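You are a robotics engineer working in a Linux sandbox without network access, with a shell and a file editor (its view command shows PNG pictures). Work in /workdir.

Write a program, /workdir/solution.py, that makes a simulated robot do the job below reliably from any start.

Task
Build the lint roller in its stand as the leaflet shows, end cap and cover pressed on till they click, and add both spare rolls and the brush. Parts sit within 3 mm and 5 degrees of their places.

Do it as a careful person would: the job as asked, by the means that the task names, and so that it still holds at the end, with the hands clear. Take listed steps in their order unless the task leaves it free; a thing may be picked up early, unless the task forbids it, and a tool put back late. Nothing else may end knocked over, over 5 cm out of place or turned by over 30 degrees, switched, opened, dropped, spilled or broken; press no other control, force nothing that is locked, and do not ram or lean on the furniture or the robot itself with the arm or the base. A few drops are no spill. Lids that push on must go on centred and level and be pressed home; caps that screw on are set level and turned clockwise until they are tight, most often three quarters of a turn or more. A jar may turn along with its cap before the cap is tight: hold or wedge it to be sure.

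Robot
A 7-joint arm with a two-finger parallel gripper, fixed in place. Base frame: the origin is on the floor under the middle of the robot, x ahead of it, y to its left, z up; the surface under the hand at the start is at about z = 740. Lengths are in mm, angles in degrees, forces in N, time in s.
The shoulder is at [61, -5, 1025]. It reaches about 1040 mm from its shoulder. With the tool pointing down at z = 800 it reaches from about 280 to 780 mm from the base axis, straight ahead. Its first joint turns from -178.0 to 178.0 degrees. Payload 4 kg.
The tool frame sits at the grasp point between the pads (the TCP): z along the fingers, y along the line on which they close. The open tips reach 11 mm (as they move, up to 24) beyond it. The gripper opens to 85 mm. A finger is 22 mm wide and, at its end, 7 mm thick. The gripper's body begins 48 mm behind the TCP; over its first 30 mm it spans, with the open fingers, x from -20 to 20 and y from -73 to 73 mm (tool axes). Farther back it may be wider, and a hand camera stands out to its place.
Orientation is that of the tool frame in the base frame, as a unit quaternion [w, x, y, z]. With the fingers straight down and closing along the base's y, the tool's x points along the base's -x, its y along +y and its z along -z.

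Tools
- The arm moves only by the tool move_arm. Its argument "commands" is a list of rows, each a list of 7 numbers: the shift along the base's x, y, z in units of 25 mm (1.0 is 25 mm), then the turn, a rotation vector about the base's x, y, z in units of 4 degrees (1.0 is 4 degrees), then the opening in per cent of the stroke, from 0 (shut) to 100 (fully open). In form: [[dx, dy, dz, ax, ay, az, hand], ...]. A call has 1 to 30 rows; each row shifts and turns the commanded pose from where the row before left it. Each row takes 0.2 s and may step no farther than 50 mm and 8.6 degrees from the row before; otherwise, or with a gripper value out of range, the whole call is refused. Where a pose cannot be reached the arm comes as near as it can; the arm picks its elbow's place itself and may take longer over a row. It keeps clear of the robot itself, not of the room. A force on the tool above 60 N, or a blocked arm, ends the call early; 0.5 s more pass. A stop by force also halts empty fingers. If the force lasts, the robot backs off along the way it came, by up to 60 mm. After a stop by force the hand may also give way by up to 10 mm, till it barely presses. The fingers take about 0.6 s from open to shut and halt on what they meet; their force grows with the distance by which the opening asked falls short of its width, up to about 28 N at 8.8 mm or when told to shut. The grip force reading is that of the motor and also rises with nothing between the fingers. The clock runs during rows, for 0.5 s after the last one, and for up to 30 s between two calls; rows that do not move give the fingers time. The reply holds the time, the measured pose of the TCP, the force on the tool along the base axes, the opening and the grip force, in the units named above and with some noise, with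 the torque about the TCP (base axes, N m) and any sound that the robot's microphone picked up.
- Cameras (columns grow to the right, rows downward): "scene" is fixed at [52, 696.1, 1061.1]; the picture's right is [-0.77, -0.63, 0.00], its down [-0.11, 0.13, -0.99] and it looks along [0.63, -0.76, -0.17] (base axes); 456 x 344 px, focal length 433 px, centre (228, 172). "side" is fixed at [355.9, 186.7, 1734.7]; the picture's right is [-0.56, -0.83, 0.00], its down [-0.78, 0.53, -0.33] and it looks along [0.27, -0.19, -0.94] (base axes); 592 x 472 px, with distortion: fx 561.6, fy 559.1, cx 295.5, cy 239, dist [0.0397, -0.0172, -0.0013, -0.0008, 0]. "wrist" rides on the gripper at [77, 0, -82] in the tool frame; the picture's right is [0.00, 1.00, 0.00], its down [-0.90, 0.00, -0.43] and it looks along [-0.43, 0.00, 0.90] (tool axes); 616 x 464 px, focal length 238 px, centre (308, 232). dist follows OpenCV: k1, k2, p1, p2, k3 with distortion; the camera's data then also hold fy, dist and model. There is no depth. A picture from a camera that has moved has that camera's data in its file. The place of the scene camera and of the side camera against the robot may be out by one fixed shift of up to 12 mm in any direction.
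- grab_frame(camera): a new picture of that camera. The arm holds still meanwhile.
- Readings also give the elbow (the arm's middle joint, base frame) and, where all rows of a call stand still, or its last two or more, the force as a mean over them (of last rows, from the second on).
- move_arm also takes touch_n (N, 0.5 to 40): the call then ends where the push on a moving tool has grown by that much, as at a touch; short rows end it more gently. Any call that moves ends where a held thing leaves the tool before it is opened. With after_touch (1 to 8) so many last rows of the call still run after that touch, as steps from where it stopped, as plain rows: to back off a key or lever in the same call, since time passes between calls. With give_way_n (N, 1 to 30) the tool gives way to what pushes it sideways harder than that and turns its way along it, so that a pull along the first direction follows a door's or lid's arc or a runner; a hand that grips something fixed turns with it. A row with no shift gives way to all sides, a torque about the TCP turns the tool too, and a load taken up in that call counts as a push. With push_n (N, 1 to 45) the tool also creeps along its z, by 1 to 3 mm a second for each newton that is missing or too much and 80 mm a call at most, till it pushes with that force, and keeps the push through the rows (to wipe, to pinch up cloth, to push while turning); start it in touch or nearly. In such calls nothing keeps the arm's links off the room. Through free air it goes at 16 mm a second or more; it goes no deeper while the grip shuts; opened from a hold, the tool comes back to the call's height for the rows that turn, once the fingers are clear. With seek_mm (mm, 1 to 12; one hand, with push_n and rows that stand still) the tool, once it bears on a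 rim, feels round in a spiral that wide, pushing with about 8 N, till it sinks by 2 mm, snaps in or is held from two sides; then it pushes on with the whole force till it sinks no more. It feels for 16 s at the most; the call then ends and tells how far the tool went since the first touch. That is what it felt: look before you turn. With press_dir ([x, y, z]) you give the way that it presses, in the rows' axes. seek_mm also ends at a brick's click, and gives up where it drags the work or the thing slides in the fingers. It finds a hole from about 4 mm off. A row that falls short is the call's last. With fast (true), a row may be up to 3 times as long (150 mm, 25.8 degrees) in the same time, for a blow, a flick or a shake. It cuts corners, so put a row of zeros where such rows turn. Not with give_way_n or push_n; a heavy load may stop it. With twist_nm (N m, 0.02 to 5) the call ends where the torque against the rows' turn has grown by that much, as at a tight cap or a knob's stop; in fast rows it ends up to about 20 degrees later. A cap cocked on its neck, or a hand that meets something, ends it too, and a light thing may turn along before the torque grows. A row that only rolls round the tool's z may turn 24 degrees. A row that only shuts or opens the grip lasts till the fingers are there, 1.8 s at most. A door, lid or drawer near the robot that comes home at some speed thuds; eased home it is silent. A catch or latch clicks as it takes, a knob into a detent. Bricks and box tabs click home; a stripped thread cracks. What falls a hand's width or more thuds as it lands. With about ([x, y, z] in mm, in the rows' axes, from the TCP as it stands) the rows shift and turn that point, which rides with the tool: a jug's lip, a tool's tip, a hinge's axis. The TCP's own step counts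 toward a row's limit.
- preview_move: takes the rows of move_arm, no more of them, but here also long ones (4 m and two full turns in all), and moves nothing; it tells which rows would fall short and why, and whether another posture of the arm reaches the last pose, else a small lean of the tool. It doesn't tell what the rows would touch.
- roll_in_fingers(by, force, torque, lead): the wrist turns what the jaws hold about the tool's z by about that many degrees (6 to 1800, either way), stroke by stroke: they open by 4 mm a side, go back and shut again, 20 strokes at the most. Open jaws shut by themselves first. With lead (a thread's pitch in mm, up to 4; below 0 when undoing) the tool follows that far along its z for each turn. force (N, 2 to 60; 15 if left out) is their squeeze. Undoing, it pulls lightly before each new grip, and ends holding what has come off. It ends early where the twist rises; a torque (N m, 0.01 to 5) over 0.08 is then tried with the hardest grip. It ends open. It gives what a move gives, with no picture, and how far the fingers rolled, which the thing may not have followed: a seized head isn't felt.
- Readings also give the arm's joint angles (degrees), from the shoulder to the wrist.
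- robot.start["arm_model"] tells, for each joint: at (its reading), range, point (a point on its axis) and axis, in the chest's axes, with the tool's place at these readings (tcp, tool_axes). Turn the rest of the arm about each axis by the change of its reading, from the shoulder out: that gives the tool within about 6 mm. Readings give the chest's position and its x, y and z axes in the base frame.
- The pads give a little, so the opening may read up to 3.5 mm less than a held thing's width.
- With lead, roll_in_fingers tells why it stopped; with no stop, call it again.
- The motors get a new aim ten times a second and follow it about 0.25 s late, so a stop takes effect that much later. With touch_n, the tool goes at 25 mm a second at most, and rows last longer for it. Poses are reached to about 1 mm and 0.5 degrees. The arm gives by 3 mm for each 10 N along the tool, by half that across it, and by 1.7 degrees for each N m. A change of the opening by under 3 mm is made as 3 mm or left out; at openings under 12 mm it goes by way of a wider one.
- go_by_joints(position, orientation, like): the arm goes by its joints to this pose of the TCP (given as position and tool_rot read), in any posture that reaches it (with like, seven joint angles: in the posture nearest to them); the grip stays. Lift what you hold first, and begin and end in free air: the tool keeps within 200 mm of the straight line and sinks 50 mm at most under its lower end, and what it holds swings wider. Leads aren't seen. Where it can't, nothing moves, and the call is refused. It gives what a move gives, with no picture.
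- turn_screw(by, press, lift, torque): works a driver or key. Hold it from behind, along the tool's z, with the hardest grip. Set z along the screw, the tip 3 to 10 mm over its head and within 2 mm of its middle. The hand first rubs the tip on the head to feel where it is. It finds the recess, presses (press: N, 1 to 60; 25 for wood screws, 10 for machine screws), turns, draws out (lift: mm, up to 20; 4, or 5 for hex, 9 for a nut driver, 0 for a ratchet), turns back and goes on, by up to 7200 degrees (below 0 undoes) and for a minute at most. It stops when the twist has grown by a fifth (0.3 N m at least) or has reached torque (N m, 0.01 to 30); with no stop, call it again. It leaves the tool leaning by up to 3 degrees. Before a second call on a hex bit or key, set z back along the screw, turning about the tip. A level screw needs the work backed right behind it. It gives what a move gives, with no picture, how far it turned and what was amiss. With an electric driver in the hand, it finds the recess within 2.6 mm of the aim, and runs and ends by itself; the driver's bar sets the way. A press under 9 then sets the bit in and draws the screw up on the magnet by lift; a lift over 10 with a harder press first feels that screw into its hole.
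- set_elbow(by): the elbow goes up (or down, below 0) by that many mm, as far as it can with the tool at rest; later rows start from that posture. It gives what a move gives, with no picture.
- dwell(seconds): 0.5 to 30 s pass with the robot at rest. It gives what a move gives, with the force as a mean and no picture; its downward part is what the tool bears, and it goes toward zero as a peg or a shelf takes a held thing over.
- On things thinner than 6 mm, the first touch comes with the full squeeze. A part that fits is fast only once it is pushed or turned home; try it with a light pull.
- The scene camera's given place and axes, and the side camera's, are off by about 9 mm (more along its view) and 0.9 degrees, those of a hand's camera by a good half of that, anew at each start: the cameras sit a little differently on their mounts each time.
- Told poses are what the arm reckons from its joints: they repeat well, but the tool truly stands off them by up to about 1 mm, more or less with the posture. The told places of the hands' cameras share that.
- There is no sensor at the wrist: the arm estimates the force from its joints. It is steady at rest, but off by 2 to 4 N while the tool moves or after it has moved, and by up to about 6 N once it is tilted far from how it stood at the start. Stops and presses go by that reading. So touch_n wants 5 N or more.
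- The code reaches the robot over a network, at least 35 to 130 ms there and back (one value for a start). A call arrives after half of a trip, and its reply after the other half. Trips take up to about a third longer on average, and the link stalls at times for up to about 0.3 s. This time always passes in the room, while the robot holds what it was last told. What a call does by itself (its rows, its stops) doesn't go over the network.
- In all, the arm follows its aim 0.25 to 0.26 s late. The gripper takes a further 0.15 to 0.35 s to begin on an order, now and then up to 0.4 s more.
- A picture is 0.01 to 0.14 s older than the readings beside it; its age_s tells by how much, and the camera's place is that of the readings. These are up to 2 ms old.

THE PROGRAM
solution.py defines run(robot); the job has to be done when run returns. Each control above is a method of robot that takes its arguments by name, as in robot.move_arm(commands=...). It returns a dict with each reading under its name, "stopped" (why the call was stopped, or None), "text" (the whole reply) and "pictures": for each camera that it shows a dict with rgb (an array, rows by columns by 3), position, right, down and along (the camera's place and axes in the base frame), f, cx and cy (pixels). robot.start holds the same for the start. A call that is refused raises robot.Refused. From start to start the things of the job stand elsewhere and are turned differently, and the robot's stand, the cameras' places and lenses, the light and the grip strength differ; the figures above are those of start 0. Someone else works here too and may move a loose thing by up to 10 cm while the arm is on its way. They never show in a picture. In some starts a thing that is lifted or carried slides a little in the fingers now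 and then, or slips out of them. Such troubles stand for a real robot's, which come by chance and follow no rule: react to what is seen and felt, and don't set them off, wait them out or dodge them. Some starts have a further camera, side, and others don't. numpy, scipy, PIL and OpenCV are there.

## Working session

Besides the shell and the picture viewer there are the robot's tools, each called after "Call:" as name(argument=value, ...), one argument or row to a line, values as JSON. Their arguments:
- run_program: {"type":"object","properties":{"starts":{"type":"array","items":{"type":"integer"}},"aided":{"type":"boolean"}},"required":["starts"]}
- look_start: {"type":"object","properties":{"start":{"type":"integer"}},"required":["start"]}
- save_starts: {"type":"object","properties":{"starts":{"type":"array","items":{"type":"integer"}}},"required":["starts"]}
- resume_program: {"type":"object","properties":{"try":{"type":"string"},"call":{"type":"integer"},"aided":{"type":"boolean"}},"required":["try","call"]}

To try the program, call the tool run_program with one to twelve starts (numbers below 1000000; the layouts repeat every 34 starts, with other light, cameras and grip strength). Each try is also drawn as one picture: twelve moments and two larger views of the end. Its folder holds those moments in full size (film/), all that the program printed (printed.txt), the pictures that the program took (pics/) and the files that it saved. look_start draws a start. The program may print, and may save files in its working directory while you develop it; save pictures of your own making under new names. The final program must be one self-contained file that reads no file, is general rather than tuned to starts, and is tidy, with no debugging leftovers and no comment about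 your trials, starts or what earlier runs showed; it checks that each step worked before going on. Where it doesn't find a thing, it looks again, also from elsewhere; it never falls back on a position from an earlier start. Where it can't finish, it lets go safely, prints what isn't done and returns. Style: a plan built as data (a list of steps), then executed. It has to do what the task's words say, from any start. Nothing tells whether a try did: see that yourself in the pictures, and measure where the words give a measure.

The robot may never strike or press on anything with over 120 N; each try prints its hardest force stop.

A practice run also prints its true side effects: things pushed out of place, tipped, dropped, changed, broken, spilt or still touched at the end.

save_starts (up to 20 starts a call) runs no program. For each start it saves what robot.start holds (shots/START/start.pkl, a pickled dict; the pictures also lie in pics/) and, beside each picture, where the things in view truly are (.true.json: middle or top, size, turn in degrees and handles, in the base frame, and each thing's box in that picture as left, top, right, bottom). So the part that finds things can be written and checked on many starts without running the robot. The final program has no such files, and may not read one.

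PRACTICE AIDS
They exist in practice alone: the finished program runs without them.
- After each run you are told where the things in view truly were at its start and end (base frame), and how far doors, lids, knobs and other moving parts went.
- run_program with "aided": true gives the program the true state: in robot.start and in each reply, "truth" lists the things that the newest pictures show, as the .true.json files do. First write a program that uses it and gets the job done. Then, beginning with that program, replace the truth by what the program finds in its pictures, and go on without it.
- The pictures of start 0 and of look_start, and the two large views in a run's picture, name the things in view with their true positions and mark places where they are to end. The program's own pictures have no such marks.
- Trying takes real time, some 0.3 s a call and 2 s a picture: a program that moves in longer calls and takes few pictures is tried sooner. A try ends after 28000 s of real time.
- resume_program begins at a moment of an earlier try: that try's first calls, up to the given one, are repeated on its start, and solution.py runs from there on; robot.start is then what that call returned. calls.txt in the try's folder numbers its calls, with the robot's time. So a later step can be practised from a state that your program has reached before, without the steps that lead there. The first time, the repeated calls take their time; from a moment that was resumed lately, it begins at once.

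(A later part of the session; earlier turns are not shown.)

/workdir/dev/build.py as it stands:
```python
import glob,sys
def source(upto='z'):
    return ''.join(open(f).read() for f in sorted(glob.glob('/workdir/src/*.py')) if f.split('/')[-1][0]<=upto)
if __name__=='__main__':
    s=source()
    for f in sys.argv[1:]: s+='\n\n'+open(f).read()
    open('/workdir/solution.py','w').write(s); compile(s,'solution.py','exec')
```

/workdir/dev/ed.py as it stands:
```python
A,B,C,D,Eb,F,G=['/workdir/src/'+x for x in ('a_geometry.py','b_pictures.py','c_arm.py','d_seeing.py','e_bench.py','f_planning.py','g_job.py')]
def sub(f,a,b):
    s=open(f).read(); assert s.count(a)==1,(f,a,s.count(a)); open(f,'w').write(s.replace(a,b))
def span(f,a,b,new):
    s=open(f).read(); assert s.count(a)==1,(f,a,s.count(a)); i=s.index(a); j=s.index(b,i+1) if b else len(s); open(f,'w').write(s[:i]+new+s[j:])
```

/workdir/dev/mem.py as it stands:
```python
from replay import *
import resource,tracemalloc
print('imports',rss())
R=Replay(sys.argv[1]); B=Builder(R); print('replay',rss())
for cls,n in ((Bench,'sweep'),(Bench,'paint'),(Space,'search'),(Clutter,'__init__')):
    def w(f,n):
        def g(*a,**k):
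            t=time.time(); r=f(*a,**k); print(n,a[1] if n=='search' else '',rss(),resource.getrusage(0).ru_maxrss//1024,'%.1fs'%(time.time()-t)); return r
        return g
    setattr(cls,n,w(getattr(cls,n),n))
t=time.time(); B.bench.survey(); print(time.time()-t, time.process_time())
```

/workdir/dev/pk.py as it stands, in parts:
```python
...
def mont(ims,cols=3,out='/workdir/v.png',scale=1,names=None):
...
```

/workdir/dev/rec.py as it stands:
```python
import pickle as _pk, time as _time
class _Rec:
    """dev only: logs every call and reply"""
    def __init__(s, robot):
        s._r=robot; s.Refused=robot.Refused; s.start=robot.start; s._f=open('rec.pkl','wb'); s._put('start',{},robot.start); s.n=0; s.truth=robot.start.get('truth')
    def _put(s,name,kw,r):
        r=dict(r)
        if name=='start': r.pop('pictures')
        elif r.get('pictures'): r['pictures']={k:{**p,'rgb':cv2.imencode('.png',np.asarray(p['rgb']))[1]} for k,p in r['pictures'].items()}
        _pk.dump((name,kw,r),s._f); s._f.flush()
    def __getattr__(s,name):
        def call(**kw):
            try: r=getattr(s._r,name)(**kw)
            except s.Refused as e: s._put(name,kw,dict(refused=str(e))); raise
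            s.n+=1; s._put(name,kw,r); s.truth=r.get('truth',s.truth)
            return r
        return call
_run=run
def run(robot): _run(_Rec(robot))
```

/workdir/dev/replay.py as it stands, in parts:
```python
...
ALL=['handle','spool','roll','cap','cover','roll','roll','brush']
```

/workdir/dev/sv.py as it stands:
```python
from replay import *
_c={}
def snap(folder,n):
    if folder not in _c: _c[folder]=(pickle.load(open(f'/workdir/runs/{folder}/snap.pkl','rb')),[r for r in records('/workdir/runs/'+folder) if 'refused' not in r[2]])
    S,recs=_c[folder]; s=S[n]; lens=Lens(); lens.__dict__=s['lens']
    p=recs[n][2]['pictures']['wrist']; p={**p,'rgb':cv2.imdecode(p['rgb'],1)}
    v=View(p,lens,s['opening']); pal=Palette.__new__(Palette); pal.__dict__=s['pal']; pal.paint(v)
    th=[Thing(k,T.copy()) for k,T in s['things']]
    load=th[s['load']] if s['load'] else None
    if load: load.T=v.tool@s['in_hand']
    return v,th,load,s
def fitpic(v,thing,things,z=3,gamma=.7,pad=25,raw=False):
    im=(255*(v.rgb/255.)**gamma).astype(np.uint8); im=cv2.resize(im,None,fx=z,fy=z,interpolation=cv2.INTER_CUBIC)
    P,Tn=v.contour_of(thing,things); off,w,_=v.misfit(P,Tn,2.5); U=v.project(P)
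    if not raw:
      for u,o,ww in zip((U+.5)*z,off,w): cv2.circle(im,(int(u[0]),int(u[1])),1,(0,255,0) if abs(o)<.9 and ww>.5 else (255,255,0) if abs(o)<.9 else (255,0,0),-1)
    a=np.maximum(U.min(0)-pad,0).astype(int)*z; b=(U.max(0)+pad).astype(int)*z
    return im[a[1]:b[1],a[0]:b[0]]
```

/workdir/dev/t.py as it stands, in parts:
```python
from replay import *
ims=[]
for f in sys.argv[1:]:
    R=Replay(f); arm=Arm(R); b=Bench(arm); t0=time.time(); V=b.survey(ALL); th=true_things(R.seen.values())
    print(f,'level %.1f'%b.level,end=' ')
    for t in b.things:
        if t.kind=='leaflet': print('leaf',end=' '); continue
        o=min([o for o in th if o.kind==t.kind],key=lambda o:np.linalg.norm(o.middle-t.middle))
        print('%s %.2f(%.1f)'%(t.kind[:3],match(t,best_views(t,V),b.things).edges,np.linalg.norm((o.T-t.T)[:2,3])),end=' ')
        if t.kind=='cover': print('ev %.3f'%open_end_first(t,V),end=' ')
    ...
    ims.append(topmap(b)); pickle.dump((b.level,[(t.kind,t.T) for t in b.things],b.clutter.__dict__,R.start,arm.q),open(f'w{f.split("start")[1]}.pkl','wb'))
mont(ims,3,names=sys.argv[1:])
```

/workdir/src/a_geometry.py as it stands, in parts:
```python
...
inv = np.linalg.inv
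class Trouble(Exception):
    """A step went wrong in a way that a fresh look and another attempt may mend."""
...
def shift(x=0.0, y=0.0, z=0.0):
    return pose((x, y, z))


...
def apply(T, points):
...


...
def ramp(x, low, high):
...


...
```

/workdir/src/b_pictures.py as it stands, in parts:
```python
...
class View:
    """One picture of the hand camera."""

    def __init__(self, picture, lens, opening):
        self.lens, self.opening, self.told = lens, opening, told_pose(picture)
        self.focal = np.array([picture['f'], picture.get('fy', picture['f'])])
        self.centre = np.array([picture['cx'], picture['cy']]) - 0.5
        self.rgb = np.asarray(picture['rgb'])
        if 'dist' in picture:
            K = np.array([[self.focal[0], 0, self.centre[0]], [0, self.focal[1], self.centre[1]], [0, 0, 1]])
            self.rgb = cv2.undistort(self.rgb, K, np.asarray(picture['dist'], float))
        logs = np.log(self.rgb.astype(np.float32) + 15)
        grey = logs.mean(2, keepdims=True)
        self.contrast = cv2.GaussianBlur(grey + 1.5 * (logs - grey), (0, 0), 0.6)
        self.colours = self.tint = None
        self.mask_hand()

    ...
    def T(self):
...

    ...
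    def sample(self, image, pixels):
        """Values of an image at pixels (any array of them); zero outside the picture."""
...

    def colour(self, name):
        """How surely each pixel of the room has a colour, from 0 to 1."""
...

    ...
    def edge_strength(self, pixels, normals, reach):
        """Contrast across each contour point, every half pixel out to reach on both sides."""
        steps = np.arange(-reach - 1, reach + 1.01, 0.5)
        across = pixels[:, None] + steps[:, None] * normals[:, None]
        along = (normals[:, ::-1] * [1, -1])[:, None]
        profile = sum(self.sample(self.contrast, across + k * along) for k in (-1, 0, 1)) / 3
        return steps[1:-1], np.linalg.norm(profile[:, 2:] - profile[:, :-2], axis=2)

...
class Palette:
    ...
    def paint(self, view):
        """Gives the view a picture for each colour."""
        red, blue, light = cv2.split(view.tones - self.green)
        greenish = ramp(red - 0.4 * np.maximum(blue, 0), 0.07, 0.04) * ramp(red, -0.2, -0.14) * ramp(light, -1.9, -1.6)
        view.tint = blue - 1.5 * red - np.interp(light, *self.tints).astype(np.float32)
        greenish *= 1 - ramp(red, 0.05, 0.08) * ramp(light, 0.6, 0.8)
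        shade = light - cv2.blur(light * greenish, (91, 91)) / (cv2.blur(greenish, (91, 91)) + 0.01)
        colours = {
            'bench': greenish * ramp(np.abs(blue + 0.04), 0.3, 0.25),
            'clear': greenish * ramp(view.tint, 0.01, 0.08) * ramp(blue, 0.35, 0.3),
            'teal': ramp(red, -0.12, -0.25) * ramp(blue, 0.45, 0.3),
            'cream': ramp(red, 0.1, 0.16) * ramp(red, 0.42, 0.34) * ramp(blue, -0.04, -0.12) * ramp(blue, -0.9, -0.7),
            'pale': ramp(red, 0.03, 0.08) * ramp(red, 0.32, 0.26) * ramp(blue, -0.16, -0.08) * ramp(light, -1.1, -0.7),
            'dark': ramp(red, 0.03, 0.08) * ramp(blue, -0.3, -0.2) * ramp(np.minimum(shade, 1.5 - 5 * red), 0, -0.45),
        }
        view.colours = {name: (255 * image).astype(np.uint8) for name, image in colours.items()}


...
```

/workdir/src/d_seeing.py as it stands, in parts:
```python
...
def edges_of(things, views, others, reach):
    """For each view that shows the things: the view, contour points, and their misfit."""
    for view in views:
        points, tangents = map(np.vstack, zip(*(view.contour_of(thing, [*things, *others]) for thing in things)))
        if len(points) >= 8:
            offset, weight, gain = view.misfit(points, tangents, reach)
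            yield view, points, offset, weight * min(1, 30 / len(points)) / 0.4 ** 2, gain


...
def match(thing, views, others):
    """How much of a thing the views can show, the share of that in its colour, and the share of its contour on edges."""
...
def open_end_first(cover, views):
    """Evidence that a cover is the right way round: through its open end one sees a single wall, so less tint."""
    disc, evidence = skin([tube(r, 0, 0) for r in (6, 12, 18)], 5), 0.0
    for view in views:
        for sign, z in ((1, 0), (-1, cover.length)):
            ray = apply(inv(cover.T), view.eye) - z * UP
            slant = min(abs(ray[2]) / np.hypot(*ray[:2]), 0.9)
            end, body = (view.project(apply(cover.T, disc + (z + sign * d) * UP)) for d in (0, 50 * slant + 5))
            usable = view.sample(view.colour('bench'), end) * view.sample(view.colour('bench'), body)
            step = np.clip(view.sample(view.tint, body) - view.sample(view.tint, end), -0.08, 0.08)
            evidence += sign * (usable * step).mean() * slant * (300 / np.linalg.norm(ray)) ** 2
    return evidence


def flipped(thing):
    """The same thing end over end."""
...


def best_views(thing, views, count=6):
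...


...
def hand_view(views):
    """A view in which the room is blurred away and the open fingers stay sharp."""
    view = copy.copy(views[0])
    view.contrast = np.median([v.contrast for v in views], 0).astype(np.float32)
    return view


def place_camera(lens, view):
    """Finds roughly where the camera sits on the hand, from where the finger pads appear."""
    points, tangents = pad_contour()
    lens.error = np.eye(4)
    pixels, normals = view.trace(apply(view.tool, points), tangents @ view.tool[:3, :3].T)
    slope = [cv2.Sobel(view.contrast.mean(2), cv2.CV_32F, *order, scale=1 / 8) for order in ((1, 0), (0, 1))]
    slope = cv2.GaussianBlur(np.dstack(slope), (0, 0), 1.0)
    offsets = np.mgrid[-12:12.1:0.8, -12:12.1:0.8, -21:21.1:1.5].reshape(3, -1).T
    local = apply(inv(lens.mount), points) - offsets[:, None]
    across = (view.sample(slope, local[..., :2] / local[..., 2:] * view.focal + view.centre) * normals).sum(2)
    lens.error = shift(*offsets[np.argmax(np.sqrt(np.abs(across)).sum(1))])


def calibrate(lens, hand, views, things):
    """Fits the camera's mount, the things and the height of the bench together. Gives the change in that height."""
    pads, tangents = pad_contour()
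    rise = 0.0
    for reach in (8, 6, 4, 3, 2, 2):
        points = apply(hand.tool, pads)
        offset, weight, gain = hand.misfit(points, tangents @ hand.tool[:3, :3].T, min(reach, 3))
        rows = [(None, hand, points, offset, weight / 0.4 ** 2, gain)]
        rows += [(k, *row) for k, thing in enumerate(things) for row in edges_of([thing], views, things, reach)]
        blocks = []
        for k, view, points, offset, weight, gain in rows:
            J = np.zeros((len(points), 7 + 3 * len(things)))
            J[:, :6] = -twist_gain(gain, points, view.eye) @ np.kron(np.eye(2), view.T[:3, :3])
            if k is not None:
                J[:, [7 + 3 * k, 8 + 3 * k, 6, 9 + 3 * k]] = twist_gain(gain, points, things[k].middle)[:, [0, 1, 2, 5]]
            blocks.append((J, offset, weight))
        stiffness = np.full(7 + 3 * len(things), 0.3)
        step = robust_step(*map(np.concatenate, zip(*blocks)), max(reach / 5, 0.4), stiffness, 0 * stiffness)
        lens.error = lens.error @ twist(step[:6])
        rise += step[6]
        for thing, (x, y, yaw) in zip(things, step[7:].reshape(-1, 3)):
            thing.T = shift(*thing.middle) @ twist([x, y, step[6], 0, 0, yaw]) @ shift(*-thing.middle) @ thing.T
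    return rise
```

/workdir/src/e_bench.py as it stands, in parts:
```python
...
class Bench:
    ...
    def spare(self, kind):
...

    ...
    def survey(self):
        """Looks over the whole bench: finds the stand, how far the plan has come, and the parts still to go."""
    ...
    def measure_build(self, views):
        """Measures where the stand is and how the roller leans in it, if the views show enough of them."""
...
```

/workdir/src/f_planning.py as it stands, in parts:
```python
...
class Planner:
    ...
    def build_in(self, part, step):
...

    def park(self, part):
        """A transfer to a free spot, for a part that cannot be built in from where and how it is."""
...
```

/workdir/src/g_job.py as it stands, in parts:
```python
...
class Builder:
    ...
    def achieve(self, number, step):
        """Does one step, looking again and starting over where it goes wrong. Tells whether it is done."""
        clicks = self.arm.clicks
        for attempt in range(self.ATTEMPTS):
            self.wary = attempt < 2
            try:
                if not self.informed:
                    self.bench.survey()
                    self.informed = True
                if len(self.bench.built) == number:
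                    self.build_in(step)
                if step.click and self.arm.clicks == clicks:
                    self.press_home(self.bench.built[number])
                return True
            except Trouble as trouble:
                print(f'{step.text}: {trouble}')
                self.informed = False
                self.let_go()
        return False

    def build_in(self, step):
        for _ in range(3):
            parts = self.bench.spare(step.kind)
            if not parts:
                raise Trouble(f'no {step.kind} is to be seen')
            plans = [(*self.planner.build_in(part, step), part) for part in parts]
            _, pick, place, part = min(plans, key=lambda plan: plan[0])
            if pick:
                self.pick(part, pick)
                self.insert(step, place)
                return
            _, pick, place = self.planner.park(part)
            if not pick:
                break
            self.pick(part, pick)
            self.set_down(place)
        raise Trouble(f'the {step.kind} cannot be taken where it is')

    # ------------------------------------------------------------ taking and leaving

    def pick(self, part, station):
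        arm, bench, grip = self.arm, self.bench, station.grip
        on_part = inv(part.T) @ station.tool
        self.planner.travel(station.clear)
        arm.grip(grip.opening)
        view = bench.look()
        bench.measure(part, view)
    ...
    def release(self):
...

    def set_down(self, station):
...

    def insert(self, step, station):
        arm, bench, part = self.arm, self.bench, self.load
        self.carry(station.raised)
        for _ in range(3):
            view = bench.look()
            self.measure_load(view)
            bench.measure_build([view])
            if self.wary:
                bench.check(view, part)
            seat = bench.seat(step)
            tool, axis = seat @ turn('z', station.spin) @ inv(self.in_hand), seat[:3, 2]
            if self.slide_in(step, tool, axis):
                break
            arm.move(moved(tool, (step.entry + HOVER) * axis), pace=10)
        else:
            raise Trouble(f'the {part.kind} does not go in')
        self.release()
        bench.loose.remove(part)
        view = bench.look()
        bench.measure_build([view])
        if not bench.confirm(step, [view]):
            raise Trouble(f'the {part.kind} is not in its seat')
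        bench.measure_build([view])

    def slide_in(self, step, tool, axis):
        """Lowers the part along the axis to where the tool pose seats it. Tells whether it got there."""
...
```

```bash
cd /workdir/dev && python3 - <<'E'
from ed import *
sub(B,"self.contrast = cv2.GaussianBlur(grey + 1.5 * (logs - grey), (0, 0), 0.6)","self.contrast = np.int16(self.GRADES * cv2.GaussianBlur(grey + 1.5 * (logs - grey), (0, 0), 0.6))")
sub(B,'''    """One picture of the hand camera."""

''','''    """One picture of the hand camera."""

    GRADES = 4000

''')
sub(B,"self.colours = self.tint = None","self.colours = None")
sub(B,"profile = sum(self.sample(self.contrast, across + k * along) for k in (-1, 0, 1)) / 3","profile = sum(self.sample(self.contrast, across + k * along) / (3 * self.GRADES) for k in (-1, 0, 1))")
sub(B,"view.tint = blue","tint = blue")
sub(B,"ramp(view.tint, 0.01, 0.08) * ramp(blue, 0.35, 0.3),","ramp(tint, 0.01, 0.08) * ramp(blue, 0.35, 0.3),\n            'tinted': ramp(tint, -0.1, 0.4),")
sub(D,"""            usable = view.sample(view.colour('bench'), end) * view.sample(view.colour('bench'), body)
            step = np.clip(view.sample(view.tint, body) - view.sample(view.tint, end), -0.08, 0.08)
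""","""            usable = view.sample(bench, end) * view.sample(bench, body)
            step = np.clip(view.sample(tinted, body) - view.sample(tinted, end), -0.16, 0.16)
""")
sub(D,"""    for view in views:
        for sign, z in""","""    for view in views:
        bench, tinted = view.colour('bench'), view.colour('tinted')
        for sign, z in""")
sub(D,"np.median([v.contrast for v in views], 0).astype(np.float32)","np.int16(np.median([v.contrast for v in views], 0, overwrite_input=True))")
sub(D,"cv2.Sobel(view.contrast.mean(2), cv2.CV_32F, *order, scale=1 / 8)","cv2.Sobel(np.float32(view.contrast.mean(2)), cv2.CV_32F, *order)")
sub('t.py','b.survey(ALL)','b.survey()')
sub('t.py',"print('%s %.2f(%.1f)'%(t.kind[:3],match(t,best_views(t,V),b.things).edges,np.linalg.norm((o.T-t.T)[:2,3])),end=' ')","e=np.linalg.norm((o.T-t.T)[:3,3]); print('%s%.1f%s'%(t.kind[:2],e,'!!!' if e>3 else ''),end=' ')")
sub('t.py',"mont(ims,3,names=sys.argv[1:])","")
E
python3 mem.py 018_start26 | cut -c1-40 | tr '\n' ';'; echo; (python3 t.py $(cd ../runs; ls -d 018_start*) > o1.txt 2>&1 &  python3 t.py $(cd ../runs; ls -d 014_start*) > o2.txt 2>&1; wait); cat o1.txt o2.txt | cut -c1-200
```

```text
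imports 82;replay 88;sweep  160 164 0.7s;paint  201 307 0.3s;search roll 201 307 0.0s;search handle 209 307 0.0s;paint  218 307 0.3s;search leaflet 218 307 0.0s;search stand 218 307 0.0s;search handle 218 307 0.0s;search roll 218 307 0.0s;search spool 218 307 0.0s;search brush 223 307 0.0s;search cap 223 307 0.0s;search cover 223 307 0.0s;__init__  223 307 0.5s;10.651706218719482 12.364328056;
018_start15 level 740.5 st1.4 leaf ha1.0 ro0.7 ro1.5 ro1.2 sp0.9 br0.9 ca0.9 co2.3 ev 0.032 10 11s
018_start18 level 739.5 st0.7 leaf ha0.6 ro0.7 ro0.6 ro0.5 sp0.6 br0.6 ca0.8 co0.5 ev 0.039 10 13s
018_start24 level 739.4 st1.7 leaf ha1.3 ro1.0 ro1.0 ro1.7 sp0.8 br1.9 ca0.9 co1.7 ev 0.066 10 13s
018_start25 level 739.8 st0.5 leaf ha0.5 ro0.4 ro1.0 ro0.3 sp1.2 br1.5 ca1.1 co1.0 ev 0.044 10 12s
018_start26 level 739.7 st0.4 leaf ha0.6 ro0.5 ro1.0 ro0.8 sp1.0 br0.4 ca0.9 co0.7 ev 0.118 10 12s
018_start27 level 738.9 st1.8 leaf ha1.4 ro1.2 ro1.3 ro1.7 sp1.3 br1.3 ca1.2 co1.5 ev 0.018 10 14s
018_start28 level 739.6 st0.3 leaf ha0.5 ro0.6 ro0.5 ro0.6 sp0.7 br0.5 ca0.8 co0.9 ev 0.031 10 11s
018_start29 level 739.7 st0.4 leaf ha0.5 ro0.4 ro0.6 ro0.6 sp0.6 br0.4 ca0.4 co0.6 ev 0.146 10 11s
018_start30 level 739.3 st0.8 leaf ha1.0 ro1.1 ro1.3 ro1.0 sp1.2 br0.8 ca0.9 co0.9 ev 0.056 10 13s
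018_start31 level 739.7 st1.5 leaf ha0.6 ro1.0 ro0.6 ro0.6 sp1.3 br0.6 ca1.3 co1.7 ev 0.064 10 13s
018_start32 level 739.3 st1.3 leaf ha1.4 ro1.3 ro1.6 ro1.6 sp1.6 br1.1 ca1.4 co1.3 ev 0.111 10 12s
018_start33 level 740.1 st0.8 leaf ha0.8 ro0.2 ro0.9 ro0.4 sp0.7 br1.4 ca1.2 co0.5 ev 0.094 10 12s
014_start12 level 739.9 st0.4 leaf ha0.7 ro0.8 ro0.8 ro0.5 sp0.7 br0.6 ca0.1 co0.6 ev 0.065 10 12s
014_start13 level 740.3 st1.4 leaf ha0.7 ro1.1 ro1.3 ro0.5 sp1.0 br0.5 ca0.6 co0.7 ev 0.108 10 11s
014_start14 level 740.2 st0.3 leaf ha1.1 ro0.2 ro0.8 ro0.4 sp0.9 br0.6 ca0.5 co0.8 ev 0.103 10 12s
014_start15 level 740.3 st1.0 leaf ha0.9 ro1.4 ro0.4 ro0.9 sp0.7 br0.5 ca0.6 co1.8 ev 0.039 10 13s
014_start16 level 739.7 st0.7 leaf ha0.7 ro0.7 ro0.4 ro0.6 sp0.4 br0.8 ca0.5 co1.3 ev 0.068 10 14s
014_start17 level 739.8 st0.5 leaf ha0.3 ro0.6 ro0.2 ro0.2 sp0.6 br0.7 ca0.4 co1.1 ev 0.091 10 13s
014_start18 level 739.5 st0.7 leaf ha0.6 ro0.7 ro0.8 ro0.6 sp0.6 br0.7 ca0.9 co0.5 ev 0.041 10 13s
014_start19 level 739.5 st0.8 leaf ha0.9 ro0.8 ro0.9 ro1.2 sp1.3 br0.8 ca0.8 co0.8 ev 0.077 10 13s
014_start20 level 739.7 st0.3 leaf ha0.7 ro0.4 ro0.8 ro0.6 sp0.5 br0.5 ca0.6 co1.0 ev 0.062 10 13s
014_start21 level 739.9 st0.9 leaf ha0.6 ro0.4 ro0.7 ro0.2 sp0.3 br0.5 ca0.3 co0.6 ev 0.056 10 13s
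014_start22 level 740.1 st0.6 leaf ha0.7 ro1.1 ro0.9 ro0.5 sp0.1 br1.1 ca0.8 co1.0 ev 0.047 10 14s
014_start23 level 739.3 st1.0 leaf ha0.9 ro0.7 ro0.7 ro1.2 sp0.8 br1.5 ca1.1 co1.1 ev 0.048 10 12s
```

```bash
cd /workdir/dev && python3 - <<'E'
from ed import *
span(D,"    offsets = np.mgrid[-12","\n\ndef calibrate",'''    offsets, scores = np.mgrid[-21:21.1:1.5, -12:12.1:0.8, -12:12.1:0.8].reshape(3, -1).T[:, ::-1], []
    for batch in np.array_split(offsets, 30):
        local = apply(inv(lens.mount), points) - batch[:, None]
        across = (view.sample(slope, local[..., :2] / local[..., 2:] * view.focal + view.centre) * normals).sum(2)
        scores.append(np.sqrt(np.abs(across)).sum(1))
    lens.error = shift(*offsets[np.argmax(np.concatenate(scores))])
''')
E
python3 mem.py 018_start26 | tail -2; cat > e.py <<'E'
from sv import *
ims=[]
for s in (25,27,28,29,30,31,32,15,18):
    f=f'018_start{s}'; ns=[int(l[:3]) for l in open(f'/workdir/runs/{f}/log.txt') if 'measure cover' in l]; out=[]
    for n in ns:
        v,th,l,_=snap(f,n); c=[t for t in th if t.kind=='cover'][0]; out.append('%.3f'%open_end_first(c,[v]))
        if n==ns[-3]: ims.append(fitpic(v,c,th,z=3,raw=True,pad=10))
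    print(s,*out)
mont(ims,5,scale=.9)
E
python3 e.py
```

```text
__init__  220 220 0.5s
9.979074954986572 11.678880692
25 0.056 0.170 0.143
27 0.185 0.567 0.659
28 0.018 -0.019 0.040
29 0.033 0.232 0.595
30 0.057 0.117 -0.004
31 -0.020 -0.199 -0.415
32 0.042 0.176 0.246
15 -0.007 0.179 0.008 0.388 0.924 1.141
18 0.019 0.118 -0.057 0.003 0.038 0.099
```

View /workdir/v.png

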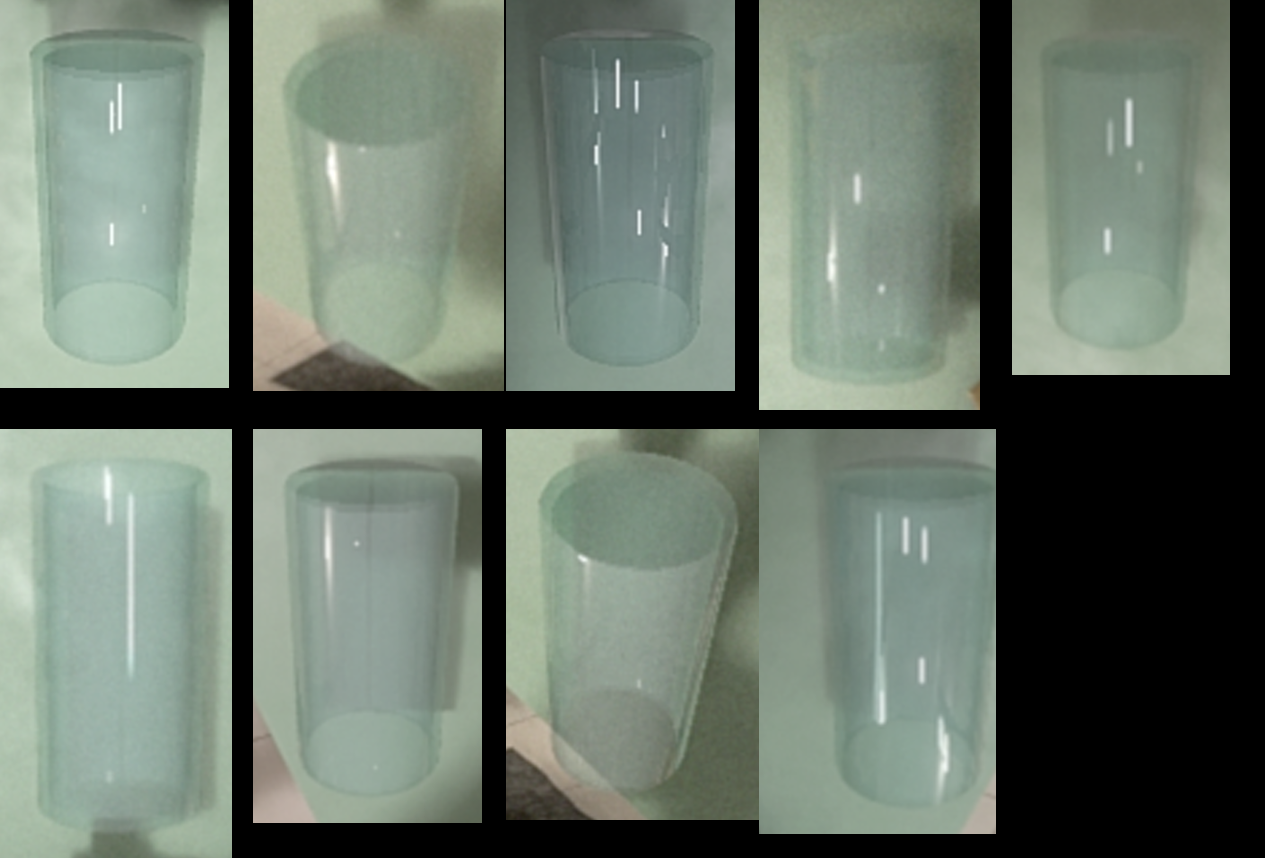

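```bash
cd /workdir/dev && python3 - <<'E'
from ed import *
span(G,"    def build_in(self, step):","    # ------------------------------------------------------------ taking",'''    def build_in(self, step):
        """Takes the step's part to its seat, by way of a free spot if it cannot be gripped well where it is."""
        for _ in range(4):
            parts = self.bench.spare(step.kind)
            if not parts:
                raise Trouble(f'no {step.kind} is to be seen')
            plans = [(*self.planner.build_in(part, step), part) for part in parts]
            _, pick, place, part = min(plans, key=lambda plan: plan[0])
            if not pick:
                _, pick, place = self.planner.park(part)
                if not pick:
                    raise Trouble(f'the {step.kind} cannot be taken where it is')
                self.pick(part, pick)
                self.set_down(place)
                continue
            self.pick(part, pick)
            if self.insert(step, place):
                return
            if part.kind != 'cover':
                break
            self.set_down(self.origin)
            part.T = flipped(part).T
        raise Trouble(f'the {step.kind} does not go in')

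''')
sub(G,"""        else:
            raise Trouble(f'the {part.kind} does not go in')
        self.release()
""","""        else:
            return False
        self.release()
""")
sub(G,"""            raise Trouble(f'the {part.kind} is not in its seat')
        bench.measure_build([view])
""","""            raise Trouble(f'the {part.kind} is not in its seat')
        bench.measure_build([view])
        return True
""")
sub(G,'''    def insert(self, step, station):
''','''    def insert(self, step, station):
        """Puts the held part in its seat and checks it there. Gives False, still holding it, if it does not go in."""
''')
E
cd .. && python3 dev/build.py dev/log.py dev/rec.py; cat > dev/rep.sh <<'E'
#!/bin/bash
# rep.sh RUN : troubles in the logs of a run
for d in /workdir/runs/$1_start*; do echo "--- ${d##*start}"; grep -h "TROUBLE\|FEEL\|set down\|False" $d/log.txt | grep -v "build_in TROUBLE\|insert TROUBLE\|pick TROUBLE" | cut -c1-130; done
E
chmod +x dev/rep.sh
```

```text
(no output)
```

Call:
run_program(
  starts=[0,1,2,3,4,5,6,7,8,9,10,11],
  aided=true,
)

```text
start 0: the program ran to its end; ended at 325 s after 255 calls; force stops 0; side effects: none; picture: runs/019_start0/film.png
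truly, at the start (base frame, mm): roller stand middle [687.0, -50.0, 767.0], turned -80.0 degrees; roller handle middle [661.0, 377.0, 825.0], turned -159.0 degrees; spool middle [567.0, 105.0, 781.0], turned 145.0 degrees; sticky roll middle [571.0, -231.0, 780.0], turned -100.0 degrees; sticky roll middle [591.0, -309.0, 780.0], turned 3.0 degrees; sticky roll middle [576.0, 14.0, 780.0], turned -81.0 degrees; clothes brush middle [566.0, -166.0, 795.0], turned 100.0 degrees; end cap middle [794.0, 70.0, 748.0], turned -30.0 degrees; roller cover middle [642.0, 215.0, 767.0], turned 102.0 degrees
truly, at the end (base frame, mm): roller stand middle [687.0, -50.0, 767.0], turned -80.0 degrees; roller handle middle [671.0, 44.0, 839.0], turned 179.0 degrees; spool middle [671.0, 44.0, 873.0], turned 111.0 degrees; sticky roll middle [684.0, -29.0, 794.0], turned -121.0 degrees; sticky roll middle [671.0, 44.0, 872.0], turned 57.0 degrees; sticky roll middle [694.0, -93.0, 794.0], turned -131.0 degrees; clothes brush middle [705.0, -152.0, 809.0], turned 99.0 degrees; end cap middle [671.0, 44.0, 923.0], turned -20.0 degrees; roller cover middle [671.0, 44.0, 885.0], turned -95.0 degrees; leaflet middle [937.0, -24.0, 873.0], turned -91.0 degrees; handle block middle [740.0, 200.0, 755.0], turned -90.0 degrees
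The lint roller is built.

start 1: the program ran to its end; ended at 364 s after 268 calls; force stops 0; side effects: none; picture: runs/019_start1/film.png
truly, at the start (base frame, mm): roller stand middle [586.0, -28.0, 767.0], turned -87.0 degrees; roller handle middle [693.0, 89.0, 825.0], turned -161.0 degrees; spool middle [548.0, 171.0, 781.0], turned -19.0 degrees; sticky roll middle [537.0, -308.0, 780.0], turned -126.0 degrees; sticky roll middle [687.0, -56.0, 780.0], turned 11.0 degrees; sticky roll middle [727.0, -203.0, 780.0], turned 162.0 degrees; clothes brush middle [619.0, -283.0, 795.0], turned -165.0 degrees; end cap middle [748.0, 285.0, 748.0], turned 10.0 degrees; roller cover middle [576.0, 329.0, 767.0], turned 29.0 degrees; leaflet middle [881.0, -9.0, 873.0], turned -92.0 degrees; handle block middle [690.0, 200.0, 755.0], turned -90.0 degrees
truly, at the end (base frame, mm): roller stand middle [586.0, -28.0, 767.0], turned -87.0 degrees; roller handle middle [581.0, 67.0, 839.0], turned -173.0 degrees; spool middle [581.0, 67.0, 873.0], turned -41.0 degrees; sticky roll middle [585.0, -6.0, 794.0], turned -102.0 degrees; sticky roll middle [581.0, 67.0, 872.0], turned 18.0 degrees; sticky roll middle [589.0, -71.0, 794.0], turned 108.0 degrees; clothes brush middle [592.0, -131.0, 809.0], turned -87.0 degrees; end cap middle [581.0, 67.0, 923.0], turned -17.0 degrees; roller cover middle [581.0, 67.0, 885.0], turned -132.0 degrees; leaflet middle [881.0, -9.0, 873.0], turned -92.0 degrees; handle block middle [690.0, 200.0, 755.0], turned -90.0 degrees
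The lint roller is built.

start 2: the program ran to its end; ended at 480 s after 348 calls; force stops 0; side effects: none; picture: runs/019_start2/film.png
truly, at the start (base frame, mm): roller stand middle [645.0, -13.0, 767.0], turned -88.0 degrees; roller handle middle [545.0, 102.0, 825.0], turned 9.0 degrees; spool middle [549.0, 180.0, 781.0], turned -173.0 degrees; sticky roll middle [542.0, 5.0, 780.0], turned -29.0 degrees; sticky roll middle [532.0, -96.0, 780.0], turned 54.0 degrees; sticky roll middle [664.0, -231.0, 780.0], turned 58.0 degrees; clothes brush middle [501.0, -203.0, 795.0], turned -71.0 degrees; end cap middle [741.0, 60.0, 748.0], turned 26.0 degrees; roller cover middle [751.0, 313.0, 767.0], turned -138.0 degrees; sock peg middle [527.0, 453.0, 779.0], turned -90.0 degrees; sock peg middle [527.0, 505.0, 779.0], turned -90.0 degrees; sock peg middle [583.0, 453.0, 779.0], turned -90.0 degrees; sock peg middle [583.0, 505.0, 779.0], turned -90.0 degrees; sock peg middle [527.0, 557.0, 779.0], turned -90.0 degrees; peg block middle [555.0, 505.0, 758.0], turned -90.0 degrees; sock peg middle [583.0, 557.0, 779.0], turned -90.0 degrees
truly, at the end (base frame, mm): roller stand middle [645.0, -13.0, 767.0], turned -88.0 degrees; roller handle middle [641.0, 82.0, 839.0], turned 3.0 degrees; spool middle [641.0, 82.0, 873.0], turned 159.0 degrees; sticky roll middle [647.0, -56.0, 794.0], turned -118.0 degrees; sticky roll middle [644.0, 10.0, 794.0], turned 21.0 degrees; sticky roll middle [641.0, 82.0, 872.0], turned 96.0 degrees; clothes brush middle [650.0, -117.0, 809.0], turned -87.0 degrees; end cap middle [641.0, 82.0, 923.0], turned 22.0 degrees; roller cover middle [641.0, 82.0, 885.0], turned 123.0 degrees; leaflet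 middle [886.0, -3.0, 873.0], turned -90.0 degrees; handle block middle [690.0, 200.0, 755.0], turned -90.0 degrees
roll onto the spool: the roll is not where it was
cover pressed over the roll: the cover is not in the fingers as it was taken
The lint roller is built.

start 3: the program ran to its end; ended at 446 s after 323 calls; force stops 0; side effects: none; picture: runs/019_start3/film.png
truly, at the start (base frame, mm): roller stand middle [708.0, -211.0, 767.0], turned -99.0 degrees; roller handle middle [651.0, 92.0, 825.0], turned 57.0 degrees; spool middle [565.0, 31.0, 781.0], turned 109.0 degrees; sticky roll middle [530.0, -126.0, 780.0], turned -169.0 degrees; sticky roll middle [636.0, -398.0, 780.0], turned -7.0 degrees; sticky roll middle [600.0, -150.0, 780.0], turned 169.0 degrees; clothes brush middle [601.0, -238.0, 795.0], turned -53.0 degrees; end cap middle [626.0, -12.0, 748.0], turned 81.0 degrees; roller cover middle [738.0, 201.0, 767.0], turned 162.0 degrees
truly, at the end (base frame, mm): roller stand middle [708.0, -211.0, 767.0], turned -99.0 degrees; roller handle middle [723.0, -117.0, 839.0], turned 33.0 degrees; spool middle [723.0, -117.0, 873.0], turned 103.0 degrees; sticky roll middle [712.0, -189.0, 794.0], turned 111.0 degrees; sticky roll middle [723.0, -117.0, 872.0], turned 11.0 degrees; sticky roll middle [701.0, -254.0, 794.0], turned 111.0 degrees; clothes brush middle [691.0, -313.0, 809.0], turned -100.0 degrees; end cap middle [723.0, -117.0, 923.0], turned 72.0 degrees; roller cover middle [723.0, -117.0, 885.0], turned 165.0 degrees; leaflet middle [909.0, -87.0, 873.0], turned -88.0 degrees; handle block middle [740.0, 50.0, 755.0], turned -90.0 degrees
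cover pressed over the roll: the cover is not in the fingers as it was taken
The lint roller is built.

start 4: the program ran to its end; ended at 354 s after 258 calls; force stops 0; side effects: none; picture: runs/019_start4/film.png
truly, at the start (base frame, mm): roller stand middle [650.0, -60.0, 767.0], turned -90.0 degrees; roller handle middle [533.0, -126.0, 825.0], turned -155.0 degrees; spool middle [600.0, 134.0, 781.0], turned -105.0 degrees; sticky roll middle [553.0, -342.0, 780.0], turned 9.0 degrees; sticky roll middle [746.0, -150.0, 780.0], turned 101.0 degrees; sticky roll middle [752.0, -84.0, 780.0], turned 87.0 degrees; clothes brush middle [677.0, -264.0, 795.0], turned -104.0 degrees; end cap middle [569.0, -260.0, 748.0], turned -118.0 degrees; roller cover middle [555.0, 208.0, 767.0], turned 0.0 degrees
truly, at the end (base frame, mm): roller stand middle [650.0, -60.0, 767.0], turned -90.0 degrees; roller handle middle [650.0, 35.0, 839.0], turned -138.0 degrees; spool middle [650.0, 35.0, 873.0], turned -104.0 degrees; sticky roll middle [651.0, 35.0, 872.0], turned 45.0 degrees; sticky roll middle [650.0, -103.0, 794.0], turned 87.0 degrees; sticky roll middle [650.0, -38.0, 794.0], turned 116.0 degrees; clothes brush middle [650.0, -164.0, 809.0], turned -90.0 degrees; end cap middle [650.0, 35.0, 923.0], turned -73.0 degrees; roller cover middle [650.0, 35.0, 885.0], turned 150.0 degrees; leaflet middle [898.0, -51.0, 873.0], turned -90.0 degrees; handle block middle [690.0, 150.0, 755.0], turned -90.0 degrees
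The lint roller is built.

start 5: the program ran to its end; ended at 449 s after 337 calls; force stops 0; side effects: none; picture: runs/019_start5/film.png
truly, at the start (base frame, mm): roller stand middle [758.0, -36.0, 767.0], turned -91.0 degrees; roller handle middle [856.0, 306.0, 825.0], turned 102.0 degrees; spool middle [667.0, 348.0, 781.0], turned -180.0 degrees; sticky roll middle [848.0, -48.0, 780.0], turned 8.0 degrees; sticky roll middle [632.0, -125.0, 780.0], turned -74.0 degrees; sticky roll middle [813.0, -254.0, 780.0], turned 52.0 degrees; clothes brush middle [585.0, -38.0, 795.0], turned -57.0 degrees; end cap middle [704.0, 212.0, 748.0], turned -2.0 degrees; roller cover middle [626.0, 129.0, 767.0], turned 158.0 degrees
truly, at the end (base frame, mm): roller stand middle [758.0, -36.0, 767.0], turned -91.0 degrees; roller handle middle [760.0, 59.0, 839.0], turned 118.0 degrees; spool middle [760.0, 58.0, 873.0], turned 155.0 degrees; sticky roll middle [757.0, -80.0, 794.0], turned 78.0 degrees; sticky roll middle [758.0, -15.0, 794.0], turned -93.0 degrees; sticky roll middle [760.0, 59.0, 872.0], turned 67.0 degrees; clothes brush middle [756.0, -140.0, 809.0], turned -91.0 degrees; end cap middle [760.0, 59.0, 923.0], turned -17.0 degrees; roller cover middle [760.0, 59.0, 885.0], turned -121.0 degrees; leaflet middle [992.0, -113.0, 873.0], turned -91.0 degrees; handle block middle [790.0, 200.0, 755.0], turned -90.0 degrees
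handle into the socket: the stand is not where it was
spare roll onto the first peg: something on the bench has been moved
The lint roller is built.

start 6: the program ran to its end; ended at 447 s after 329 calls; force stops 0; side effects: none; picture: runs/019_start6/film.png
truly, at the start (base frame, mm): roller stand middle [629.0, -51.0, 767.0], turned 172.0 degrees; roller handle middle [589.0, 74.0, 825.0], turned -150.0 degrees; spool middle [553.0, 265.0, 781.0], turned 134.0 degrees; sticky roll middle [605.0, -251.0, 780.0], turned -122.0 degrees; sticky roll middle [739.0, -181.0, 780.0], turned -176.0 degrees; sticky roll middle [524.0, -285.0, 780.0], turned 129.0 degrees; clothes brush middle [558.0, -178.0, 795.0], turned 58.0 degrees; end cap middle [699.0, 61.0, 748.0], turned 101.0 degrees; roller cover middle [654.0, 341.0, 767.0], turned 49.0 degrees
truly, at the end (base frame, mm): roller stand middle [629.0, -51.0, 767.0], turned 172.0 degrees; roller handle middle [723.0, -63.0, 839.0], turned -173.0 degrees; spool middle [722.0, -64.0, 873.0], turned 98.0 degrees; sticky roll middle [586.0, -45.0, 794.0], turned -87.0 degrees; sticky roll middle [723.0, -64.0, 872.0], turned -173.0 degrees; sticky roll middle [650.0, -53.0, 794.0], turned 97.0 degrees; clothes brush middle [526.0, -37.0, 809.0], turned -8.0 degrees; end cap middle [723.0, -63.0, 923.0], turned 93.0 degrees; roller cover middle [723.0, -63.0, 885.0], turned -38.0 degrees; handle block middle [690.0, 200.0, 755.0], turned -90.0 degrees; leaflet middle [892.0, -12.0, 873.0], turned -90.0 degrees
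cover pressed over the roll: the part slipped out of the fingers
The lint roller is built.

start 7: the program ran to its end; ended at 346 s after 259 calls; force stops 0; side effects: none; picture: runs/019_start7/film.png
truly, at the start (base frame, mm): roller stand middle [650.0, 40.0, 767.0], turned -90.0 degrees; roller handle middle [513.0, 38.0, 825.0], turned -20.0 degrees; spool middle [607.0, 273.0, 781.0], turned -60.0 degrees; sticky roll middle [546.0, -49.0, 780.0], turned 37.0 degrees; sticky roll middle [850.0, -159.0, 780.0], turned 100.0 degrees; sticky roll middle [731.0, -148.0, 780.0], turned -153.0 degrees; clothes brush middle [604.0, -258.0, 795.0], turned -65.0 degrees; end cap middle [551.0, 120.0, 748.0], turned -52.0 degrees; roller cover middle [674.0, 358.0, 767.0], turned -10.0 degrees; handle block middle [690.0, 250.0, 755.0], turned -90.0 degrees
truly, at the end (base frame, mm): roller stand middle [650.0, 40.0, 767.0], turned -90.0 degrees; roller handle middle [650.0, 135.0, 839.0], turned -5.0 degrees; spool middle [650.0, 135.0, 873.0], turned -60.0 degrees; sticky roll middle [650.0, 62.0, 794.0], turned 8.0 degrees; sticky roll middle [650.0, -3.0, 794.0], turned 146.0 degrees; sticky roll middle [650.0, 136.0, 872.0], turned -122.0 degrees; clothes brush middle [651.0, -64.0, 809.0], turned -91.0 degrees; end cap middle [650.0, 135.0, 923.0], turned -97.0 degrees; roller cover middle [650.0, 135.0, 885.0], turned -150.0 degrees; leaflet middle [893.0, 107.0, 873.0], turned -90.0 degrees; handle block middle [690.0, 250.0, 755.0], turned -90.0 degrees
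The lint roller is built.

start 8: the program ran to its end; ended at 412 s after 309 calls; force stops 0; side effects: none; picture: runs/019_start8/film.png
truly, at the start (base frame, mm): roller stand middle [460.0, 370.0, 767.0], turned -43.0 degrees; roller handle middle [234.0, 587.0, 825.0], turned 94.0 degrees; spool middle [279.0, 337.0, 781.0], turned -29.0 degrees; sticky roll middle [409.0, 276.0, 780.0], turned 22.0 degrees; sticky roll middle [694.0, 235.0, 780.0], turned -159.0 degrees; sticky roll middle [621.0, 202.0, 780.0], turned 52.0 degrees; clothes brush middle [577.0, 401.0, 795.0], turned 4.0 degrees; end cap middle [471.0, 510.0, 748.0], turned -84.0 degrees; roller cover middle [377.0, 714.0, 767.0], turned -76.0 degrees; sock peg middle [52.0, 622.0, 779.0], turned -45.0 degrees; sock peg middle [16.0, 659.0, 779.0], turned -45.0 degrees; sock peg middle [92.0, 662.0, 779.0], turned -45.0 degrees; sock peg middle [55.0, 699.0, 779.0], turned -45.0 degrees; sock peg middle [-21.0, 696.0, 779.0], turned -45.0 degrees
truly, at the end (base frame, mm): roller stand middle [460.0, 370.0, 767.0], turned -43.0 degrees; roller handle middle [391.0, 436.0, 839.0], turned 66.0 degrees; spool middle [391.0, 436.0, 873.0], turned -37.0 degrees; sticky roll middle [444.0, 385.0, 794.0], turned -23.0 degrees; sticky roll middle [391.0, 436.0, 872.0], turned -128.0 degrees; sticky roll middle [491.0, 340.0, 794.0], turned -2.0 degrees; clothes brush middle [536.0, 299.0, 809.0], turned -43.0 degrees; end cap middle [391.0, 436.0, 923.0], turned -113.0 degrees; roller cover middle [391.0, 436.0, 885.0], turned 160.0 degrees; leaflet middle [640.0, 545.0, 873.0], turned -45.0 degrees; handle block middle [346.0, 559.0, 755.0], turned -45.0 degrees
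cover pressed over the roll: the cover is not in the fingers as it was taken
The lint roller is built.

start 9: the program ran to its end; ended at 336 s after 262 calls; force stops 0; side effects: none; picture: runs/019_start9/film.png
truly, at the start (base frame, mm): roller stand middle [650.0, 40.0, 767.0], turned -90.0 degrees; roller handle middle [714.0, 358.0, 825.0], turned 11.0 degrees; spool middle [547.0, 79.0, 781.0], turned -20.0 degrees; sticky roll middle [557.0, 0.0, 780.0], turned 50.0 degrees; sticky roll middle [568.0, -168.0, 780.0], turned -80.0 degrees; sticky roll middle [681.0, -253.0, 780.0], turned -92.0 degrees; clothes brush middle [544.0, -84.0, 795.0], turned 56.0 degrees; end cap middle [752.0, 133.0, 748.0], turned 93.0 degrees; roller cover middle [595.0, 330.0, 767.0], turned 90.0 degrees; handle block middle [690.0, 250.0, 755.0], turned -90.0 degrees; leaflet middle [892.0, 40.0, 873.0], turned -91.0 degrees
truly, at the end (base frame, mm): roller stand middle [650.0, 40.0, 767.0], turned -90.0 degrees; roller handle middle [650.0, 135.0, 839.0], turned -5.0 degrees; spool middle [650.0, 136.0, 873.0], turned 13.0 degrees; sticky roll middle [650.0, -3.0, 794.0], turned 33.0 degrees; sticky roll middle [650.0, 62.0, 794.0], turned -79.0 degrees; sticky roll middle [651.0, 136.0, 872.0], turned -47.0 degrees; clothes brush middle [650.0, -64.0, 809.0], turned 90.0 degrees; end cap middle [650.0, 135.0, 923.0], turned 78.0 degrees; roller cover middle [650.0, 135.0, 885.0], turned -90.0 degrees; leaflet middle [892.0, 40.0, 873.0], turned -91.0 degrees; handle block middle [690.0, 250.0, 755.0], turned -90.0 degrees
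The lint roller is built.

start 10: the program ran to its end; ended at 397 s after 296 calls; force stops 0; side effects: none; picture: runs/019_start10/film.png
truly, at the start (base frame, mm): roller stand middle [697.0, -103.0, 767.0], turned -87.0 degrees; roller handle middle [598.0, 252.0, 825.0], turned 101.0 degrees; spool middle [796.0, 59.0, 781.0], turned -35.0 degrees; sticky roll middle [566.0, -57.0, 780.0], turned -103.0 degrees; sticky roll middle [577.0, -330.0, 780.0], turned 154.0 degrees; sticky roll middle [796.0, -102.0, 780.0], turned -136.0 degrees; clothes brush middle [580.0, -123.0, 795.0], turned 132.0 degrees; end cap middle [541.0, 42.0, 748.0], turned 8.0 degrees; roller cover middle [708.0, 277.0, 767.0], turned -179.0 degrees
truly, at the end (base frame, mm): roller stand middle [697.0, -103.0, 767.0], turned -87.0 degrees; roller handle middle [692.0, -8.0, 839.0], turned 79.0 degrees; spool middle [693.0, -8.0, 873.0], turned -46.0 degrees; sticky roll middle [696.0, -80.0, 794.0], turned -131.0 degrees; sticky roll middle [692.0, -8.0, 872.0], turned -165.0 degrees; sticky roll middle [699.0, -146.0, 794.0], turned 153.0 degrees; clothes brush middle [702.0, -207.0, 809.0], turned 92.0 degrees; end cap middle [692.0, -8.0, 923.0], turned 53.0 degrees; roller cover middle [692.0, -8.0, 885.0], turned -178.0 degrees; leaflet middle [944.0, -33.0, 873.0], turned -89.0 degrees; handle block middle [740.0, 150.0, 755.0], turned -90.0 degrees
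end cap pressed onto the shaft: the cap is not where it was
The lint roller is built.

start 11: the program ran to its end; ended at 479 s after 370 calls; force stops 0; side effects: none; picture: runs/019_start11/film.png
truly, at the start (base frame, mm): roller stand middle [663.0, 8.0, 767.0], turned -98.0 degrees; roller handle middle [533.0, -107.0, 825.0], turned 38.0 degrees; spool middle [519.0, -19.0, 781.0], turned -148.0 degrees; sticky roll middle [541.0, -250.0, 780.0], turned 98.0 degrees; sticky roll middle [829.0, -288.0, 780.0], turned 130.0 degrees; sticky roll middle [679.0, -282.0, 780.0], turned -6.0 degrees; clothes brush middle [710.0, -199.0, 795.0], turned -118.0 degrees; end cap middle [536.0, 201.0, 748.0], turned 56.0 degrees; roller cover middle [632.0, 315.0, 767.0], turned -27.0 degrees; handle block middle [690.0, 200.0, 755.0], turned -90.0 degrees; sock peg middle [527.0, 453.0, 779.0], turned -90.0 degrees; sock peg middle [583.0, 453.0, 779.0], turned -90.0 degrees; airer post middle [700.0, 445.0, 847.0], turned -90.0 degrees; leaflet middle [861.0, -8.0, 873.0], turned -89.0 degrees; sock peg middle [527.0, 505.0, 779.0], turned -90.0 degrees; post block middle [700.0, 445.0, 760.0], turned -90.0 degrees
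truly, at the end (base frame, mm): roller stand middle [663.0, 8.0, 767.0], turned -98.0 degrees; roller handle middle [676.0, 102.0, 839.0], turned 61.0 degrees; spool middle [676.0, 102.0, 873.0], turned -129.0 degrees; sticky roll middle [675.0, 102.0, 872.0], turned 140.0 degrees; sticky roll middle [657.0, -35.0, 794.0], turned -162.0 degrees; sticky roll middle [666.0, 30.0, 794.0], turned 40.0 degrees; clothes brush middle [649.0, -95.0, 809.0], turned -98.0 degrees; end cap middle [676.0, 102.0, 923.0], turned 48.0 degrees; roller cover middle [676.0, 102.0, 885.0], turned 126.0 degrees; leaflet middle [861.0, -8.0, 873.0], turned -89.0 degrees; handle block middle [690.0, 200.0, 755.0], turned -90.0 degrees
spare roll onto the first peg: something on the bench has been moved
spare roll onto the first peg: something on the bench has been moved
The lint roller is built.
```

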